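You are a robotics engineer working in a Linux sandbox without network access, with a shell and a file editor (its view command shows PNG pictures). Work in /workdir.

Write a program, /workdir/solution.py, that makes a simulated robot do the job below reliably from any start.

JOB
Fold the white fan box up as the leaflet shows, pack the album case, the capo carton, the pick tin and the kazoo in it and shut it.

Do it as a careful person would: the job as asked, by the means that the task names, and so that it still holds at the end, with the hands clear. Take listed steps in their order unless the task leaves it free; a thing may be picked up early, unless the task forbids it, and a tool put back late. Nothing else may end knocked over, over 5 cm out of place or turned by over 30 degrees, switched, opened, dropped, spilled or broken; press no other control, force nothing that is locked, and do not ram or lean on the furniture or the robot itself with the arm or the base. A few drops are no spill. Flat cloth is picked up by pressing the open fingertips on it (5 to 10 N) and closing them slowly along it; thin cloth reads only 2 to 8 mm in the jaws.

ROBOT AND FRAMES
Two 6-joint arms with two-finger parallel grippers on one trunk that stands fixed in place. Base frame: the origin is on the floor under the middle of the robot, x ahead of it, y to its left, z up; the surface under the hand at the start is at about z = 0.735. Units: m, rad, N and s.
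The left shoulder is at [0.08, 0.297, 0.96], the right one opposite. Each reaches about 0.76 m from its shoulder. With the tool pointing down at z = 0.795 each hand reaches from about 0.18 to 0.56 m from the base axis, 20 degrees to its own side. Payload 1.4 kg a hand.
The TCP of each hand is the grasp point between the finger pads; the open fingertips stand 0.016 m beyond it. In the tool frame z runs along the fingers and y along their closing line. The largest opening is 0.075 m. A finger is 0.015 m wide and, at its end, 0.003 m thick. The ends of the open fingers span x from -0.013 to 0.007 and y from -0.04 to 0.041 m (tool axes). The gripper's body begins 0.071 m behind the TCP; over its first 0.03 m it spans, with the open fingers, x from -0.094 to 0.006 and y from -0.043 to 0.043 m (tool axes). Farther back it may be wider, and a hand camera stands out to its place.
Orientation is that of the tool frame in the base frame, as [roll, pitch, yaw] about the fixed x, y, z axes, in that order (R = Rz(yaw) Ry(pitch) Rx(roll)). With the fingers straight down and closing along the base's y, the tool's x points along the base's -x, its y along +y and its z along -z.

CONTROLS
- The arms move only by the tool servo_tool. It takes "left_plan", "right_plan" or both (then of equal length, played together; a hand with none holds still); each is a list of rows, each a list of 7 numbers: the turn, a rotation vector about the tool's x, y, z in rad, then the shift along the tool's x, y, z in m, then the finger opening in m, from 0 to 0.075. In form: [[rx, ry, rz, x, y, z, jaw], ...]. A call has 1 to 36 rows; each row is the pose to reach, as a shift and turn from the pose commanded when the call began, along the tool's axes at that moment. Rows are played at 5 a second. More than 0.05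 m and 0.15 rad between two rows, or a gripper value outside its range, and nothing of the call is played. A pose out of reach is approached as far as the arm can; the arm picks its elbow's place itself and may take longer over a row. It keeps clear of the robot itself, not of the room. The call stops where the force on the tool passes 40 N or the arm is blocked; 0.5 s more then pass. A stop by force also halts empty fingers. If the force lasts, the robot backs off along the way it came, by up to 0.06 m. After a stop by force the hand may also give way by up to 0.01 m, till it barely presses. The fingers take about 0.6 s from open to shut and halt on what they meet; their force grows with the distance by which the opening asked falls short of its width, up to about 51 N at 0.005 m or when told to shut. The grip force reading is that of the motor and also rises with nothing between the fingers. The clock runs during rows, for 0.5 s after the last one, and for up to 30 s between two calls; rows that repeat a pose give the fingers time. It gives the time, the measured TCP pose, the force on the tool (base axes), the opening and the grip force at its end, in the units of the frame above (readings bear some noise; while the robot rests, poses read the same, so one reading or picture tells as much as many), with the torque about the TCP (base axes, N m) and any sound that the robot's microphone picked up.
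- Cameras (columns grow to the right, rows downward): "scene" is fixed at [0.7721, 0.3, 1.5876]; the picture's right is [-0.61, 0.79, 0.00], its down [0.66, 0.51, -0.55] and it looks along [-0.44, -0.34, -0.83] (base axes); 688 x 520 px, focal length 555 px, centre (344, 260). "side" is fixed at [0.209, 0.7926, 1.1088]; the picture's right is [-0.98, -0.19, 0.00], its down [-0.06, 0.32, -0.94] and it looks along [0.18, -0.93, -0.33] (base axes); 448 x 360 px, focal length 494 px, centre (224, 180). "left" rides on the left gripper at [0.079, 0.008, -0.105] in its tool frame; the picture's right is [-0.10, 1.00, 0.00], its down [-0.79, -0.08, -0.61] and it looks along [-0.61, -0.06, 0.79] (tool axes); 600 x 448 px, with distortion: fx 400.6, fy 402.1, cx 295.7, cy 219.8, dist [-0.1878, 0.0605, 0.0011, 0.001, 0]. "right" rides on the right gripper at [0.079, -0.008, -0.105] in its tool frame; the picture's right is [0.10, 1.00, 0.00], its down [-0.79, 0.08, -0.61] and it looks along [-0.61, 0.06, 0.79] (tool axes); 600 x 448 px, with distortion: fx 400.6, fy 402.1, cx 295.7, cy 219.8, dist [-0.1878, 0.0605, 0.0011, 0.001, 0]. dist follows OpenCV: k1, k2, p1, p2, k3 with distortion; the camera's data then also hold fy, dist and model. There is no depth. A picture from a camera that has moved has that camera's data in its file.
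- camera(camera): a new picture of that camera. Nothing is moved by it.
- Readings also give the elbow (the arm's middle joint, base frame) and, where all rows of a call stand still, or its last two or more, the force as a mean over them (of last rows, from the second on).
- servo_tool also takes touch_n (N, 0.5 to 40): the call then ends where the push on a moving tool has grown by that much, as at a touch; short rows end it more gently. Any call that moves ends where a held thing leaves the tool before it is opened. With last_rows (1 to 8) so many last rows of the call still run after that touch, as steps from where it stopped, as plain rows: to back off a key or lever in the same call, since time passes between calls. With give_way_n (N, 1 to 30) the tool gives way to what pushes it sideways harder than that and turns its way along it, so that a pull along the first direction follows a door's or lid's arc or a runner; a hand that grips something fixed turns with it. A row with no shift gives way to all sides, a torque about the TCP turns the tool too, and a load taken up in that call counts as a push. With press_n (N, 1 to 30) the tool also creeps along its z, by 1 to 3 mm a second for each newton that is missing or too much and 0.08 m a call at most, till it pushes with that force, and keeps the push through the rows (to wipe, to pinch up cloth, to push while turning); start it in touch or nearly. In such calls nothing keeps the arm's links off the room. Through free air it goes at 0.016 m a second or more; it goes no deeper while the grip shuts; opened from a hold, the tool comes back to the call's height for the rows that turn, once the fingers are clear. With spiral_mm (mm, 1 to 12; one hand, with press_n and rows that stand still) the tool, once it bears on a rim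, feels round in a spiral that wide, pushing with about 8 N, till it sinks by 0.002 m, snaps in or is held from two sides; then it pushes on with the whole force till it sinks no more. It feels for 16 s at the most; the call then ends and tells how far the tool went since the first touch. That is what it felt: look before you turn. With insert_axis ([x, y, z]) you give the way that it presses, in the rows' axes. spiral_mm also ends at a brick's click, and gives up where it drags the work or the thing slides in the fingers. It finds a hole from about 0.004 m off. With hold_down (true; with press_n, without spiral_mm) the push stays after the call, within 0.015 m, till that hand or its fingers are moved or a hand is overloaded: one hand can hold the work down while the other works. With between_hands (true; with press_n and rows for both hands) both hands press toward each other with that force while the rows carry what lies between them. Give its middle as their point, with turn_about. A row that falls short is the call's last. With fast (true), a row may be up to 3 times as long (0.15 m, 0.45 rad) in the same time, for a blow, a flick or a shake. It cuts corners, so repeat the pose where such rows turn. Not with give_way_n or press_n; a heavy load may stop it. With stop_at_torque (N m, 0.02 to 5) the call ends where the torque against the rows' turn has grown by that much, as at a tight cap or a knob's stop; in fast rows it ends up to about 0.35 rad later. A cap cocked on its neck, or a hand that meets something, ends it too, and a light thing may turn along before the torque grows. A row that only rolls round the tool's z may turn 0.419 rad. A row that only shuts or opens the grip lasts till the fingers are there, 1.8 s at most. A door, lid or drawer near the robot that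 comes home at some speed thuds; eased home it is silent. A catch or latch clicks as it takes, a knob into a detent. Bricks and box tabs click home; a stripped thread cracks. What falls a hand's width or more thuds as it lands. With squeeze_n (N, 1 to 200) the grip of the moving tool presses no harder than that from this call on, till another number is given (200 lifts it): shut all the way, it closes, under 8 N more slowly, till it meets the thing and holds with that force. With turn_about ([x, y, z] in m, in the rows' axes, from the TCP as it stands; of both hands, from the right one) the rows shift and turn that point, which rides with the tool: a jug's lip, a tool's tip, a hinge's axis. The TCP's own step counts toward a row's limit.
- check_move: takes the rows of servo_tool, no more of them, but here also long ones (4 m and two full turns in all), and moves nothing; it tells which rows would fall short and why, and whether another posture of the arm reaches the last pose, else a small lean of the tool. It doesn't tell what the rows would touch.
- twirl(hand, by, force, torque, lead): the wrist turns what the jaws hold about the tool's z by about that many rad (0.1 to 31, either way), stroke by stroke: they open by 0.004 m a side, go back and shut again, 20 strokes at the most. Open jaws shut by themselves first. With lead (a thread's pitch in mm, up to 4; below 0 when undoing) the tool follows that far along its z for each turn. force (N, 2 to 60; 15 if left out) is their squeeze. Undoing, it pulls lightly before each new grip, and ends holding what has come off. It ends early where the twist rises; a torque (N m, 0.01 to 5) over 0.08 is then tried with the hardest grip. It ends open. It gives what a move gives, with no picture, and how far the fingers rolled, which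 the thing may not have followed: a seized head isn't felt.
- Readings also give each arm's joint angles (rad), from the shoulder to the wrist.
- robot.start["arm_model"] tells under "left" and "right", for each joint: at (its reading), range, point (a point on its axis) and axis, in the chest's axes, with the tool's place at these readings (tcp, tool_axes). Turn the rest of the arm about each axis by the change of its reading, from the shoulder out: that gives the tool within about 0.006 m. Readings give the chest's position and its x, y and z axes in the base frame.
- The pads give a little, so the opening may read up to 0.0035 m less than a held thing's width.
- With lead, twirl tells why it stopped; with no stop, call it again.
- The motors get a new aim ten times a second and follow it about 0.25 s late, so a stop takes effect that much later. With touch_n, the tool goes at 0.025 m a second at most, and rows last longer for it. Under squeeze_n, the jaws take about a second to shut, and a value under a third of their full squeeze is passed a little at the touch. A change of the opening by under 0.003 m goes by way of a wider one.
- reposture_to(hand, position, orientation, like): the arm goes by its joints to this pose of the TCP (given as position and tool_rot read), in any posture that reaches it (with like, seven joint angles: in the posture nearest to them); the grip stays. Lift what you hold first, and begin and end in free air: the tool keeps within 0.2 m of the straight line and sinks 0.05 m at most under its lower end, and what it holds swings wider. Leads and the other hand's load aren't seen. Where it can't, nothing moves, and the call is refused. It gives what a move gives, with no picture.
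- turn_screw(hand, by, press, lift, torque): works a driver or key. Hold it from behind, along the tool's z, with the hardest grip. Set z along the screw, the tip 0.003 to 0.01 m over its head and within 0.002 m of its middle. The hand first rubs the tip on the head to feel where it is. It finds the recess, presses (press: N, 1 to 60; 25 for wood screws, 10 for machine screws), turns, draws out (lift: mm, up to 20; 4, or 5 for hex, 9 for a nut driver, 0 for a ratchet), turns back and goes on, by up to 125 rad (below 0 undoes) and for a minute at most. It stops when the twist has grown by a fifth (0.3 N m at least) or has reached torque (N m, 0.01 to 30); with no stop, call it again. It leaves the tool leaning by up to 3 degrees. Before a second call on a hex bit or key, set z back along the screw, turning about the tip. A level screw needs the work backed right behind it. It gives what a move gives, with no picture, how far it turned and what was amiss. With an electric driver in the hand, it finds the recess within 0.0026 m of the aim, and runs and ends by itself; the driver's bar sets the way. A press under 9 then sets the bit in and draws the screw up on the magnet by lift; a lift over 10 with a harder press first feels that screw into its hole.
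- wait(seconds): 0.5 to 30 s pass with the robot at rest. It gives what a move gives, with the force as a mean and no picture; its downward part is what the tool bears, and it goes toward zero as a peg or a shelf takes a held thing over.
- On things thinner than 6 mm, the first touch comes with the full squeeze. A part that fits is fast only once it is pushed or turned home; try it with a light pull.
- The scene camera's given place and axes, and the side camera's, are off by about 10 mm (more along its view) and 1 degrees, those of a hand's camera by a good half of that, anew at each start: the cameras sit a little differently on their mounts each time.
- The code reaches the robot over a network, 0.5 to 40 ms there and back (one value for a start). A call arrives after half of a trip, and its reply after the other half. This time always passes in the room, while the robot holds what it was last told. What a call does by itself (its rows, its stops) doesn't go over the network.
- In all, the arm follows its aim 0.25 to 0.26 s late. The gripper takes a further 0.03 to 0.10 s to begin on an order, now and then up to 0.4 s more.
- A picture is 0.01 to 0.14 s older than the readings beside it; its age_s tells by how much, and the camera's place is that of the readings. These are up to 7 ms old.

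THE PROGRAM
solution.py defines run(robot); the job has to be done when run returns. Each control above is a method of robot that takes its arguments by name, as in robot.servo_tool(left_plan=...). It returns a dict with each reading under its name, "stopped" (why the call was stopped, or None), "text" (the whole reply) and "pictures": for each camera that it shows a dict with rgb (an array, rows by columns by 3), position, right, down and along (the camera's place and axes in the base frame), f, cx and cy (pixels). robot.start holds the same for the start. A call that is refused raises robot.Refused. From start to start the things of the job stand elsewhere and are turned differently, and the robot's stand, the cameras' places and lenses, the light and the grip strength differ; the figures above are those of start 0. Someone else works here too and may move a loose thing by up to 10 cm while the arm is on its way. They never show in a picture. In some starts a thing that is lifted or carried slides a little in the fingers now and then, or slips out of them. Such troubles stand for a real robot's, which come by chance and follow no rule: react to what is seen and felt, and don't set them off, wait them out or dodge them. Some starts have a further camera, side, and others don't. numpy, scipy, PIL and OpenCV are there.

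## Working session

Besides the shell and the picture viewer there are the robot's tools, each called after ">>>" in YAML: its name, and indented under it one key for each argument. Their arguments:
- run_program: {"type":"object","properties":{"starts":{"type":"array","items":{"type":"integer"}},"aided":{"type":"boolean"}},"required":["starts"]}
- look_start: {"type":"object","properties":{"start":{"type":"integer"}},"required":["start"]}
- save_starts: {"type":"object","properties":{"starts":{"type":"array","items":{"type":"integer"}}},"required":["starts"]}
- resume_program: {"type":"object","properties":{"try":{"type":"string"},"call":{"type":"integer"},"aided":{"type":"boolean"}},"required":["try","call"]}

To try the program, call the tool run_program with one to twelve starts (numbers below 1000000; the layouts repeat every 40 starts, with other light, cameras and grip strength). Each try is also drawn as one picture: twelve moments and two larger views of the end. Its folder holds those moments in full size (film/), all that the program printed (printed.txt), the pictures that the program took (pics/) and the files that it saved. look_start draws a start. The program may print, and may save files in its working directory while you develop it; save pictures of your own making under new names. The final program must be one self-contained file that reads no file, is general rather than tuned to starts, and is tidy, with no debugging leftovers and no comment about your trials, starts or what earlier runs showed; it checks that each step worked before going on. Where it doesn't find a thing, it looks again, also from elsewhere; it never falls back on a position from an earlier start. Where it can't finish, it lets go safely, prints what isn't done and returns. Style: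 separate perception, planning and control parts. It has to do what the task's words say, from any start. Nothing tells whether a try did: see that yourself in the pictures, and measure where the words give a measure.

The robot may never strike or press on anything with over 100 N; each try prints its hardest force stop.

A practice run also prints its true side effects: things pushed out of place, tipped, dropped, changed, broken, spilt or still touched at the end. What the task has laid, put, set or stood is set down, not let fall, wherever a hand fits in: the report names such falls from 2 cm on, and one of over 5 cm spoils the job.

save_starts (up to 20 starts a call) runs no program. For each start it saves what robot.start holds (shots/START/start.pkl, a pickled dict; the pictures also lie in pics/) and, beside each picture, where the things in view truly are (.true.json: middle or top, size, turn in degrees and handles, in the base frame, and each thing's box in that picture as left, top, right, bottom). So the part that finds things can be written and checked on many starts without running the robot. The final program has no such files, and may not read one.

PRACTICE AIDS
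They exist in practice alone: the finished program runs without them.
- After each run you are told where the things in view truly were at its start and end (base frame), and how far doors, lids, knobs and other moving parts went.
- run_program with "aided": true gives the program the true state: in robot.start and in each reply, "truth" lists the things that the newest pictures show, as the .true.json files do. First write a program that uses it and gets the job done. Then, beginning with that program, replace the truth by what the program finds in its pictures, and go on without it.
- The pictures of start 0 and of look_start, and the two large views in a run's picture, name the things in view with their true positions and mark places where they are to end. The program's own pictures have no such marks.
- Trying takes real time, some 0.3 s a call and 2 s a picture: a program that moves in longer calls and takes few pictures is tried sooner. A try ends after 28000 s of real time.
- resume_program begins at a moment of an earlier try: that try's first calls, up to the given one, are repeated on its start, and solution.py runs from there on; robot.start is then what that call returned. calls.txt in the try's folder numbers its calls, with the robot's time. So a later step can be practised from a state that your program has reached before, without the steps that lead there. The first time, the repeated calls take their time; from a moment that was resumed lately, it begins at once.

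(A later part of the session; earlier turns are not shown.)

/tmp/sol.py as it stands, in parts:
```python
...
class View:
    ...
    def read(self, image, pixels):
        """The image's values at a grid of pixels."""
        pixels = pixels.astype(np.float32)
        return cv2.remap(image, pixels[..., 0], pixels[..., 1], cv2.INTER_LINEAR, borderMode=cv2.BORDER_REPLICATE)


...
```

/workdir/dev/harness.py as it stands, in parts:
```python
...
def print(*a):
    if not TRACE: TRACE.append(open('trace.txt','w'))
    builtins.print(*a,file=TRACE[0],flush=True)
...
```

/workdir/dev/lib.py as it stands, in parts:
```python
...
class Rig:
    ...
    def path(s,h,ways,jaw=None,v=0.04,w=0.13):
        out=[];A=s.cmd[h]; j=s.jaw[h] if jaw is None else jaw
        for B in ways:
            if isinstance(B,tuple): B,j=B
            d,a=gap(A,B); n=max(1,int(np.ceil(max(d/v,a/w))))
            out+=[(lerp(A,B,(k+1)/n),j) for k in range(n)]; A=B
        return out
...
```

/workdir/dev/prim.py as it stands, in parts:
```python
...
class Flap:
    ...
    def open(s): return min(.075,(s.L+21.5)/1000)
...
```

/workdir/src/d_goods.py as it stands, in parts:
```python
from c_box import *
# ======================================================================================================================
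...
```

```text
truly, at the start (base frame, m): white fan box middle [0.397, -0.303, 0.736], turned 154.0 degrees; album case middle [0.405, 0.09, 0.754], turned -93.0 degrees; white fan box inside top [0.397, -0.305, 0.738], turned 154.0 degrees; capo carton middle [0.481, 0.087, 0.755], turned -90.0 degrees; pick tin middle [0.327, 0.093, 0.753], turned -97.0 degrees; kazoo middle [0.551, 0.085, 0.756], turned -96.0 degrees; white fan box right side middle [0.291, -0.251, 0.736], turned to 0.0 degrees (shut 90.0, open 0.0); white fan box right front ear middle [0.339, -0.155, 0.736], turned to -0.0 degrees (shut 90.0, open 0.0); white fan box front wall middle [0.445, -0.206, 0.736], turned to -0.0 degrees (shut 90.0, open 0.0); white fan box right back ear middle [0.244, -0.348, 0.736], turned to 0.0 degrees (shut 90.0, open 0.0); white fan box wall top middle [0.458, -0.179, 0.736], turned to -0.0 degrees (shut 90.0, open 0.0); white fan box inner wall middle [0.471, -0.153, 0.736], turned to -0.0 degrees (shut 90.0, open 0.0); white fan box back wall middle [0.35, -0.401, 0.736], turned to -0.0 degrees (shut 90.0, open 0.0); white fan box left side middle [0.504, -0.355, 0.736], turned to -0.0 degrees (shut 90.0, open 0.0); white fan box left front ear middle [0.551, -0.259, 0.736], turned to -0.0 degrees (shut 90.0, open 0.0); white fan box right lid wing middle [0.207, -0.449, 0.736], turned to 0.0 degrees (shut 90.0, open 0.0)
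truly, at the end (base frame, m): white fan box middle [0.397, -0.303, 0.736], turned 154.0 degrees; album case middle [0.405, 0.09, 0.754], turned -93.0 degrees; white fan box inside top [0.397, -0.305, 0.738], turned 154.0 degrees; capo carton middle [0.481, 0.087, 0.755], turned -90.0 degrees; pick tin middle [0.327, 0.093, 0.753], turned -97.0 degrees; kazoo middle [0.551, 0.085, 0.756], turned -96.0 degrees; white fan box right back ear middle [0.244, -0.348, 0.736], turned to 0.0 degrees (shut 90.0, open 0.0); white fan box back wall middle [0.35, -0.401, 0.736], turned to -0.0 degrees (shut 90.0, open 0.0); white fan box right lid wing middle [0.207, -0.449, 0.736], turned to 0.0 degrees (shut 90.0, open 0.0); white fan box lid middle [0.305, -0.493, 0.736], turned to -0.0 degrees (shut 90.0, open 0.0); white fan box right side middle [0.291, -0.251, 0.736], turned to 0.0 degrees (shut 90.0, open 0.0); white fan box lid flap middle [0.261, -0.581, 0.736], turned to 0.0 degrees (shut 90.0, open 0.0); white fan box left back ear middle [0.456, -0.452, 0.736], turned to 0.0 degrees (shut 90.0, open 0.0); white fan box left lid wing middle [0.4, -0.543, 0.736], turned to 0.0 degrees (shut 90.0, open 0.0); white fan box left side middle [0.504, -0.355, 0.736], turned to -0.0 degrees (shut 90.0, open 0.0); white fan box right front ear middle [0.339, -0.155, 0.736], turned to -0.0 degrees (shut 90.0, open 0.0)
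truly, parts that move: white fan box right side turns from 90 (shut) to 0 (open) degrees: 0 at the start, 0 to 0 on the way, 0 at the end; white fan box right front ear turns from 90 (shut) to 0 (open) degrees: -0 at the start, -0 to -0 on the way, -0 at the end; white fan box front wall turns from 90 (shut) to 0 (open) degrees: -0 at the start, -0 to -0 on the way, -0 at the end; white fan box right back ear turns from 90 (shut) to 0 (open) degrees: 0 at the start, 0 to 0 on the way, 0 at the end; white fan box wall top turns from 90 (shut) to 0 (open) degrees: -0 at the start, -0 to -0 on the way, -0 at the end; white fan box inner wall turns from 90 (shut) to 0 (open) degrees: -0 at the start, -0 to -0 on the way, -0 at the end; white fan box back wall turns from 90 (shut) to 0 (open) degrees: -0 at the start, -0 to -0 on the way, -0 at the end; white fan box left side turns from 90 (shut) to 0 (open) degrees: -0 at the start, -0 to -0 on the way, -0 at the end
EXC Unfinished("the blank can't be measured") ['survey:175']

start 9: the program ran to its end; ended at 905 s after 359 calls; force stops 1, the hardest at 40 N; side effects: none; picture: runs/098_start9/film.png
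truly, at the start (base frame, m): white fan box middle [0.396, -0.139, 0.736], turned -170.0 degrees; album case middle [0.406, 0.27, 0.754], turned -91.0 degrees; white fan box inside top [0.396, -0.14, 0.738], turned -170.0 degrees; capo carton middle [0.482, 0.27, 0.755], turned -88.0 degrees; pick tin middle [0.328, 0.27, 0.753], turned -94.0 degrees; kazoo middle [0.552, 0.27, 0.756], turned -94.0 degrees; white fan box right front ear middle [0.261, -0.053, 0.736], turned to -0.0 degrees (shut 90.0, open 0.0); white fan box front wall middle [0.377, -0.032, 0.736], turned to -0.0 degrees (shut 90.0, open 0.0); white fan box wall top middle [0.372, -0.002, 0.736], turned to -0.0 degrees (shut 90.0, open 0.0); white fan box right side middle [0.279, -0.159, 0.736], turned to 0.0 degrees (shut 90.0, open 0.0); white fan box inner wall middle [0.367, 0.026, 0.736], turned to -0.0 degrees (shut 90.0, open 0.0); white fan box right back ear middle [0.298, -0.265, 0.736], turned to 0.0 degrees (shut 90.0, open 0.0); goods board middle [0.44, 0.27, 0.739], turned -90.0 degrees; white fan box left front ear middle [0.493, -0.012, 0.736], turned to -0.0 degrees (shut 90.0, open 0.0); white fan box back wall middle [0.415, -0.245, 0.736], turned to -0.0 degrees (shut 90.0, open 0.0); white fan box left side middle [0.512, -0.118, 0.736], turned to 0.0 degrees (shut 90.0, open 0.0)
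truly, at the end (base frame, m): white fan box middle [0.377, -0.032, 0.736], turned 168.0 degrees; album case middle [0.406, 0.27, 0.754], turned -91.0 degrees; white fan box inside top [0.377, -0.034, 0.738], turned 168.0 degrees; capo carton middle [0.482, 0.27, 0.755], turned -88.0 degrees; pick tin middle [0.328, 0.27, 0.753], turned -94.0 degrees; kazoo middle [0.552, 0.27, 0.756], turned -94.0 degrees; goods board middle [0.44, 0.27, 0.739], turned -90.0 degrees; white fan box lid flap middle [0.325, -0.282, 0.865], turned to 66.5 degrees (shut 90.0, open 0.0); white fan box right lid wing middle [0.252, -0.195, 0.823], turned to 84.3 degrees (shut 90.0, open 0.0); white fan box lid middle [0.337, -0.221, 0.803], turned to -0.4 degrees (shut 90.0, open 0.0); white fan box wall top middle [0.393, 0.045, 0.79], turned to 81.6 degrees (shut 90.0, open 0.0); white fan box right front ear middle [0.332, 0.057, 0.763], turned to 89.6 degrees (shut 90.0, open 0.0); white fan box front wall middle [0.394, 0.048, 0.763], turned to 89.5 degrees (shut 90.0, open 0.0); white fan box inner wall middle [0.392, 0.041, 0.764], turned to 97.6 degrees (shut 90.0, open 0.0); white fan box left lid wing middle [0.425, -0.231, 0.823], turned to 87.9 degrees (shut 90.0, open 0.0); white fan box left front ear middle [0.453, 0.032, 0.763], turned to 89.6 degrees (shut 90.0, open 0.0)
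truly, parts that move: white fan box right front ear turns from 90 (shut) to 0 (open) degrees: -0 at the start, -0.7 to 132.8 on the way, 89.6 at the end; white fan box front wall turns from 90 (shut) to 0 (open) degrees: -0 at the start, -0.9 to 90.5 on the way, 89.5 at the end; white fan box wall top turns from 90 (shut) to 0 (open) degrees: -0 at the start, -0.1 to 108.2 on the way, 81.6 at the end; white fan box right side turns from 90 (shut) to 0 (open) degrees: 0 at the start, 0 to 130.1 on the way, 89.3 at the end; white fan box inner wall turns from 90 (shut) to 0 (open) degrees: -0 at the start, -0.1 to 100.9 on the way, 97.6 at the end; white fan box right back ear turns from 90 (shut) to 0 (open) degrees: 0 at the start, -0.2 to 142.9 on the way, 84.2 at the end; white fan box left front ear turns from 90 (shut) to 0 (open) degrees: -0 at the start, -0.1 to 133.6 on the way, 89.6 at the end; white fan box back wall turns from 90 (shut) to 0 (open) degrees: -0 at the start, -0.3 to 82.7 on the way, 31.3 at the end
EXC NameError("name 'block_points' is not defined") ['step:75', 'insist:33', 'tried:72', 'pack:174', 'get_over:108', 'neighbours:78', 'rim:23']
```

```bash
cd /workdir; for R in $(ls runs | grep ^098); do echo "== $R $(grep -c interrupted runs/$R/trace.txt) $(grep -E '^[a-z ]+ @' runs/$R/trace.txt | tail -2 | head -1) $(tail -2 runs/$R/trace.txt | tr '\n' ' ' | cut -c1-200)"; done
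```

```text
== 098_start11 0 album case @367 t957 EXC NameError("name 'block_points' is not defined") ['step:75', 'insist:33', 'tried:72', 'pack:174', 'get_over:108', 'neighbours:78', 'rim:23'] end @ 371 
== 098_start12 0 end @ 100 EXC Unfinished("the blank can't be measured") ['survey:175'] end @ 100 
== 098_start14 1 inner wall @168 t461 impatient end @ 220 
== 098_start2 1 album case @355 t906 EXC NameError("name 'block_points' is not defined") ['step:75', 'insist:33', 'tried:72', 'pack:174', 'get_over:108', 'neighbours:78', 'rim:23'] end @ 359 
== 098_start25 1 album case @348 t859 EXC NameError("name 'block_points' is not defined") ['step:75', 'insist:33', 'tried:72', 'pack:174', 'get_over:108', 'neighbours:78', 'rim:23'] end @ 353 
== 098_start35 2 front wall @150 t377 impatient end @ 176 
== 098_start36 1 album case @341 t853 EXC NameError("name 'block_points' is not defined") ['step:75', 'insist:33', 'tried:72', 'pack:174', 'get_over:108', 'neighbours:78', 'rim:23'] end @ 346 
== 098_start38 1 near wing @210 t515 EXC Unfinished("the box can't be found") ['step:75', 'insist:33', 'tried:72', 'stand_panel_up:106', 'lift:30', 'ready:82', 'get_ready:107', 'look:144', 'find_box:164'] end @ 236 
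== 098_start7 1 album case @391 t996 EXC NameError("name 'block_points' is not defined") ['step:75', 'insist:33', 'tried:72', 'pack:174', 'get_over:108', 'neighbours:78', 'rim:23'] end @ 395 
== 098_start9 1 album case @347 t869 EXC NameError("name 'block_points' is not defined") ['step:75', 'insist:33', 'tried:72', 'pack:174', 'get_over:108', 'neighbours:78', 'rim:23'] end @ 359 
```

```bash
cd /workdir && cat > dev/names.py <<'E'
"""undefined globals in the split sources, unused names in the whole"""
import sys,glob,dis,types,builtins,importlib,re,os; sys.path.insert(0,'/workdir/src'); sys.dont_write_bytecode=True
def codes(c):
    yield c
    for k in c.co_consts:
        if isinstance(k,types.CodeType): yield from codes(k)
text=''
for f in sorted(glob.glob('/workdir/src/*.py')):
    m=importlib.import_module(os.path.basename(f)[:-3]); t=open(f).read(); text+=t
    for c in codes(compile(t,f,'exec')):
        for i in dis.get_instructions(c):
            if i.opname=='LOAD_GLOBAL' and not hasattr(m,i.argval) and not hasattr(builtins,i.argval): print('UNDEFINED',f,c.co_name,i.argval)
defs=set(re.findall(r'^\s*(?:def|class) (\w+)',text,re.M))|set(re.findall(r'\b([A-Z][A-Z_]{2,})\b(?=[A-Z_, ]*=[^=])',text))
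print('unused:',[d for d in sorted(defs) if len(re.findall(r'\b'+d+r'\b',text))<2 and not d.startswith('__')])
attrs=set(re.findall(r'\.(\w+)\(',text)); import numpy,cv2; from scipy.spatial.transform import Rotation
print('unknown methods:',[a for a in sorted(attrs) if a not in defs and not any(hasattr(o,a) for o in(numpy,numpy.ndarray,numpy.linalg,cv2,Rotation,dict,list,set,str,re))])
E
sed -i 's/^from c_box import \*/from b_arm import *\nfrom c_box import */' src/d_goods.py; python dev/names.py
head -14 runs/098_start12/trace.txt | cut -c1-150; echo; sed -n '/^inner wall/,$p' runs/098_start14/trace.txt | cut -c1-170; echo; sed -n '/^front wall/,$p' runs/098_start35/trace.txt | cut -c1-170; echo;  sed -n '/^back wall/,$p' runs/098_start38/trace.txt | cut -c1-170
```

```text
unused: ['WALL_HEIGHT', 'run']
unknown methods: ['camera', 'default_rng', 'group', 'product', 'reposture_to', 'servo_tool', 'standard_normal']
 [3] sc box [ 397 -298  -26] e[-0.3  5.2 -0.1] 
 [5] r box [ 397 -301  -26] e[-0.1  1.8 -0.1] 
 [16] l LOST box [ 395 -303  -26] e[-2.1 -0.2  0. ] 
 [18] l LOST box [ 395 -303  -26] e[-2.1 -0.2  0. ] 
 [20] l box [ 396 -307  -27] e[-1.5 -3.5 -0.6] 
 [28] sc box [ 398 -298  -26] e[ 1.1  5.3 -0.2] 
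 [30] r box [ 397 -302  -26] e[-0.1  1.4 -0.1] 
 [41] l LOST box [ 395 -303  -26] e[-2.  -0.3  0.1] 
 [43] l LOST box [ 395 -303  -26] e[-2.  -0.3  0.1] 
 [45] l LOST box [ 395 -303  -26] e[-2.  -0.3  0.1] 
 [53] sc box [ 398 -298  -26] e[ 1.1  5.4 -0.2] 
 [55] r box [ 397 -301  -26] e[ 0.2  1.5 -0.1] 
 [59] r box [ 392 -303  -26] e[-4.7  0.5  0. ] 
 [66] l LOST box [ 395 -303  -26] e[-1.9 -0.   0. ] 

inner wall @168 t461
  carry to [ 370. -220.    0.]
 [179] l+r box [ 367 -221   -1] e[-4.1  3.5  0.2] WT=56/57
   Roller-l(f-1 l26) WallHolder-r(f-1 l33)
 [182] l box [ 365 -219   -1] e[-4.8  4.6 -0.1] NS=77/82
  [190] ['seat_tabs:208'] stopped in row 3 (left hand): the held thing left the tool; the commanded pose is now the measured one
 [199] l+r box [ 368 -221   -1] e[-4.3  3.  -0.4] FW=90/90 WT=76/70 IW=103/109 FS=88/88 ffe=88/90 NS=88/88 nfe=88/90
   TopPresser-l(f-1 l10)
   Seater-l(f-1 l34)
  [212] ['seat_tabs:208'] stopped in row 2 (left hand): the held thing left the tool; the commanded pose is now the measured one
   TopPresser-l(f-1 l10)
impatient
end @ 220

front wall @150 t377
   Scooper-l(f-1 l18) WallHolder-r(f-1 l33)
 [163] l+r box [ 379 -180   -3] e[-0.1  5.4  1.1] FW=19/-0 WT=2/35
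   Scooper-l(f-1 l18) WallHolder-r(f-1 l25)
impatient
end @ 176

back wall @196 t478
 [202] l+r box [ 423 -178  -32] e[-1.7 10.7  1.4] WT=82/81
   Tilter-l(f-1 l18) Presser-r(y30 5 33)
 [210] sc+r box [ 415 -184  -28] e[-2.9  6.4  1.8] T=30/30
near wing @210 t515
  carry to [ 370. -170.   10.]
 [217] r LOST box [ 372 -173   10] e[-4.5 -0.7  0.4] T=30/0 BW=0/30
 [219] sc+r box [ 376 -176   11] e[-0.3 -4.3  0.8] T=26/0
 [221] r LOST box [ 376 -176   11] e[-0.3 -2.3  0.8] BW=0/28
 [223] sc+r LOST box [ 376 -176   11] e[-0.3 -2.3  0.8] 
EXC Unfinished("the box can't be found") ['step:75', 'insist:33', 'tried:72', 'stand_panel_up:106', 'lift:30', 'ready:82', 'get_ready:107', 'look:144', 'find_box:164']
end @ 236
```

```bash
cd /workdir; ls; wc -l src/*.py; ls runs | tail -12
```

```text
dev
pics
runs
shots
solution.py
src
start0
   156 src/a_geometry.py
   150 src/b_arm.py
   116 src/c_box.py
    37 src/d_goods.py
   486 src/e_vision.py
   123 src/f_room.py
   104 src/g_goods.py
   121 src/g_tracker.py
   111 src/h_ways.py
   676 src/i_styles.py
   310 src/j_planner.py
   165 src/k_control.py
   259 src/l_worker.py
   291 src/m_fold.py
   200 src/n_pack.py
    63 src/o_job.py
  3368 total
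097_start6
097_start7
098_start11
098_start12
098_start14
098_start2
098_start25
098_start35
098_start36
098_start38
098_start7
098_start9
```

```bash
cd /workdir; cat src/l_worker.py
```

```text
from j_planner import *
from k_control import *
# ======================================================================================================================
# Skills: looking, getting into position and moving the box
# ======================================================================================================================

# Yaw, leans along u and v, the v looked at and the height of the views that tell how each arm truly stands.
SURVEY = {"right": ((0, 0, 0, 0, 170), (55, 0, 0, 40, 120), (90, 20, 0, -40, 100), (-50, 0, 0, -220, 130), (15, 10, 25, 0, 110)),
          "left": ((-45, 0, 0, 110, 170), (-95, 0, -10, 60, 130), (-10, 10, -30, 90, 100))}
WHOLE_TABLE = (np.array([420.0, -170.0, 0.0]), (250, 290, 80))
NEARBY = (130, 130, 32)


class Worker:
    """Joins perception, planning and control."""

    def __init__(self, robot):
        self.tracker = Tracker()
        self.rig = Rig(robot, self.tracker)
        self.planner = Planner(self.tracker)
        self.fixed_cameras = [camera for camera in ("scene", "side") if camera in robot.start["pictures"]]
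        self.doubts = ()      # other states of the folds that the last move may have left
        self.looked = set()   # cameras that have looked since the last move
        self.busy = ()        # the parts that the hands are playing
        self.failed = []      # parts that didn't do what they should

    def do(self, *paths, squeeze=None):
        """Plays pairs of a part and its ways, in the box frame, together."""
        self.looked = set()
        self.rig.move({part.hand: ways for part, ways in paths}, self.tracker.box, squeeze)

    def foresee(self, folds, *doubts, shift=4.0):
        """Tells the tracker what the coming move should do to the folds, and what it may do instead."""
        self.tracker.unsettle(shift, shift / 3)
        self.tracker.expect(folds)
        self.doubts = doubts

    def felt(self, part, contact):
        """Where a point of a hand is in the plane of its stance."""
        return part.stance.locate(inverse(self.tracker.box) @ self.rig.measured(part.hand), contact)

    def await_grip(self, part, force):
        """Gives slow jaws time to come up to a force, and tells whether they did."""
        for _ in range(3):
            if self.rig.grip_force(part.hand) < force:
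                self.do((part, [Way(rows=3)]))
        return self.rig.grip_force(part.hand) >= force

    def check_holds(self, *parts, tolerance=22):
        """Makes sure that hands which press on the box haven't slipped off it."""
        for part in parts:
            tools = self.rig.measured(part.hand), self.rig.aimed(part.hand).tool
            if length(apply(tools[0], TIP_Z * Z) - apply(tools[1], TIP_Z * Z)) > tolerance:
                raise Interrupted(f"the {part.hand} hand has slipped")

    # ---- Travel

    def routes(self, goals, order):
        """The least gap and the paths when the hands go to their goals one after the other."""
        postures, gaps, paths = {hand: self.rig.aimed(hand) for hand in HANDS}, [0.0], []
        for hand in order:
            goal = goals[hand]
            arrived = Posture(hand, joints_for(hand, goal.tool))
            distance, angle = separation(postures[hand].tool, goal.tool)
            if distance > 12 or angle > 4 or abs(goal.jaw - self.rig.arms[hand].jaw) > 1:
                opening = max(goal.jaw, self.rig.arms[hand].jaw)
                gap, tools = self.planner.route(postures[hand], goal.tool, postures[OTHER[hand]], opening)
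                paths.append({hand: [Way(tool, [], goal.jaw, rows=1) for tool in tools] + [Way(rows=1)]})
                gaps += [gap, arm_distance(arrived, postures[OTHER[hand]]) - 15]
                postures[hand] = arrived
        return min(gaps), paths

    def go_to(self, hovers):
        """Brings hands to ways given in the base frame, and parks the others."""
        self.rig.forget_stops()
        parked = {hand: Way(PARKED[hand], jaw=self.rig.arms[hand].jaw) for hand in HANDS}
        orders = (HANDS, HANDS[::-1]) if "left" not in hovers else (HANDS[::-1], HANDS)
        gap, paths = max((self.routes({**parked, **hovers}, order) for order in orders), key=lambda route: route[0])
        if gap < -10 and hovers:
            self.go_to({})
            gap, paths = max((self.routes({**parked, **hovers}, order) for order in orders), key=lambda route: route[0])
        for path in paths:
            self.looked = set()
            self.rig.move(path, squeeze=FULL_SQUEEZE)
            self.rig.check_arrival(*path)

    def hover(self, parts):
        self.busy = parts
        self.go_to({part.hand: replace(part.hover(), tool=self.tracker.box @ part.hover().tool) for part in parts})

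    def extra_cost(self, part):
        """Prefers parts that haven't failed and that begin near where the hand is."""
        joints = joints_for(part.hand, self.tracker.box @ part.hover().tool)
        return 10 * self.failed.count(part) + 1.5 * np.abs(joints - self.rig.aimed(part.hand).joints).max()

    def choose(self, task):
        return self.planner.choose(task, self.tracker.box[None], self.extra_cost)

    def get_ready(self, task):
        """Brings the best parts for a task over the box, and looks from there."""
        for _ in range(3):
            planned = self.tracker.box
            worth, parts = self.choose(task)
            if worth < 0:
                break
            self.hover(parts)
            if self.look(*(part.hand for part in parts)):
                distance, angle = separation(planned, self.tracker.box)
                if distance < 15 and angle < 5:
                    return parts
        raise Interrupted("the box doesn't lie where the hands can work on it")

    def back_off(self):
        """Unloads the hands, lets go of what they pinch and lifts them off the box."""
        for hand in HANDS:
            tool, width = self.rig.measured(hand), self.rig.width(hand)
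            if tool[2, 3] < TABLE_Z + 190:
                opening = min(WIDEST, width + 25)
                drawn = Way(shifted(tool, -50 * tool[:3, 2]), stride=15)
                with suppress(Interrupted):
                    self.rig.move({hand: [Way(tool, [], rows=5), Way(jaw=opening, rows=4), drawn, raised(drawn, 40)]},
                                  squeeze=FULL_SQUEEZE)
        self.looked = set()
        self.tracker.unsettle(8, 3, 4)

    # ---- Looking

    def sees_box(self, *cameras):
        found = self.tracker.correct([self.rig.view(camera) for camera in cameras], self.doubts)
        if found:
            self.doubts = ()
            self.looked |= set(cameras)
        return found

    def look(self, *cameras):
        """Looks at the box. Tells whether it was in sight, so that the hands didn't have to leave and search."""
        cameras = [camera for camera in cameras if camera not in self.looked]
        if not cameras or self.sees_box(*cameras):
            return True
        self.tracker.unsettle(8, 3, 3)
        if self.sees_box("scene", *(camera for camera in cameras if camera != "scene")):
            return True
        self.back_off()
        self.find_box((self.tracker.belief["box"].copy(), NEARBY), WHOLE_TABLE)
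        return False

    def search_views(self):
        """Pictures of the table from one place after another."""
        if self.planner.room:
            self.go_to({})
        yield from (self.rig.view(camera) for camera in self.fixed_cameras)
        for hand, y in (("right", -180), ("left", 100), ("right", -360)):
            self.rig.reposture(hand, pose(DOWN, (290, y, 1020)))
            view = self.rig.view(hand)
            self.rig.reposture(hand, PARKED[hand])
            yield view

    def find_box(self, *areas):
        for view in self.search_views():
            self.tracker.note_posture(view)
            if any(self.tracker.search(view, *area, self.doubts) for area in areas):
                self.doubts = ()
                return view
        raise Unfinished("the box can't be found")

    def map_room(self, views):
        board, _ = max((search_board(self.tracker.belief, view) for view in views), key=lambda found: found[1])
        self.planner.room = Room(self.tracker.belief, views, board)

    def survey(self):
        for _ in range(4):
            with suppress(Interrupted):
                if self.gauge_blank():
                    return
        raise Unfinished("the blank can't be measured")

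    def gauge_blank(self):
        """Finds the flat blank, uses it as a gauge for the arms and cameras, and maps the table."""
        for hand in HANDS:
            self.rig.reposture(hand, PARKED[hand])
        self.tracker.belief = first_belief()
        self.map_room([self.find_box(WHOLE_TABLE)])
        seen = [sum(self.survey_view(hand, *style) for style in styles) for hand, styles in SURVEY.items()]
        self.go_to({"left": Way(pose(DOWN, (300, 190, 1000)), jaw=WIDEST)})
        overview = self.rig.view("left")
        self.go_to({})
        views = [self.rig.view(camera) for camera in self.fixed_cameras]
        if min(seen) < 2 or not self.tracker.correct(views[:1]):
            return False
        self.tracker.correct(views[1:] + [overview])
        self.map_room([views[0], overview])
        return True

    def survey_view(self, hand, yaw, lean_u, lean_v, v, height):
        worth, parts = self.choose(looking_task(hand, yaw, lean_u, lean_v, (0, v), height, {}))
        if worth < 0:
            return False
        self.hover(parts)
        view = self.rig.view(hand)
        self.tracker.fit_fingers(view)
        return self.tracker.correct([view])

    # ---- Sliding the box

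    def pinch(self, pincher):
        """Takes a standing panel between the fingers."""
        self.do((pincher, pincher.take()), squeeze=FULL_SQUEEZE)
        self.tracker.unsettle(3, 1)
        self.tracker.belief.loosen(pincher.name, 3)
        if not self.await_grip(pincher, 15) or not 0.8 < self.rig.width(pincher.hand) < 5:
            raise Interrupted(f"the {pincher.name} isn't between the fingers")

    def grip_on_box(self, part):
        return inverse(self.rig.measured(part.hand)) @ self.tracker.box

    def follow(self, part, grip):
        """Moves the believed box along with the hand that holds it."""
        self.tracker.belief["box"][:] = place_of(self.rig.measured(part.hand) @ grip)

    def carry(self, goal):
        """Slides the box toward a place. Tells whether a hand is able to."""
        part, places = self.planner.plan_carry(goal, self.tracker.folds, self.extra_cost)
        if part:
            self.slide(part, places)
        return part is not None

    def slide(self, part, places):
        self.hover([part])
        if not self.look(part.hand) or length(self.tracker.belief["box"] - places[0]) > 15:
            return
        if isinstance(part, Pincher):
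            self.pinch(part)
        else:
            self.do((part, part.press()))
        grip, start = self.grip_on_box(part), self.tracker.belief["box"].copy()
        places[:, 2] += start[2] - places[0, 2]
        tool = inverse(self.tracker.box) @ self.rig.aimed(part.hand).tool
        pushes = None if isinstance(part, Pincher) else [(part.force * (0.45 * unit((places[-1] - start) * [1, 1, 0]) - Z), TIP_Z * Z)]
        slide = [Way(on_table(place) @ tool, pushes, stride=18) for place in np.linspace(start, places[-1], 5)[1:]]
        try:
            self.rig.move({part.hand: slide + [Way(rows=2)]}, holding=pushes is None)
        finally:
            self.follow(part, grip)
            slip = 3 if isinstance(part, Pincher) else 5 + 0.15 * length(places[-1] - start)
            self.tracker.unsettle(slip, slip / 2.5)
        self.do((part, part.let_go()))
        self.look(part.hand)

    def make_room(self, stage, tasks):
        """Slides the box until the hands can do the tasks that are left of a stage."""
        names = list(self.planner.stages)
        later = [self.planner.stages[name] for name in names[names.index(stage) + 1:][:5]]
        for attempt in range(5):
            worth = self.planner.rate(tasks, self.tracker.belief["box"])
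            if worth > 9 - 2 * attempt:
                return
            best, goal = self.planner.best_place(tasks, later, self.tracker.folds)
            if worth > max(best - 3, 1) or not self.carry(goal):
                return
```

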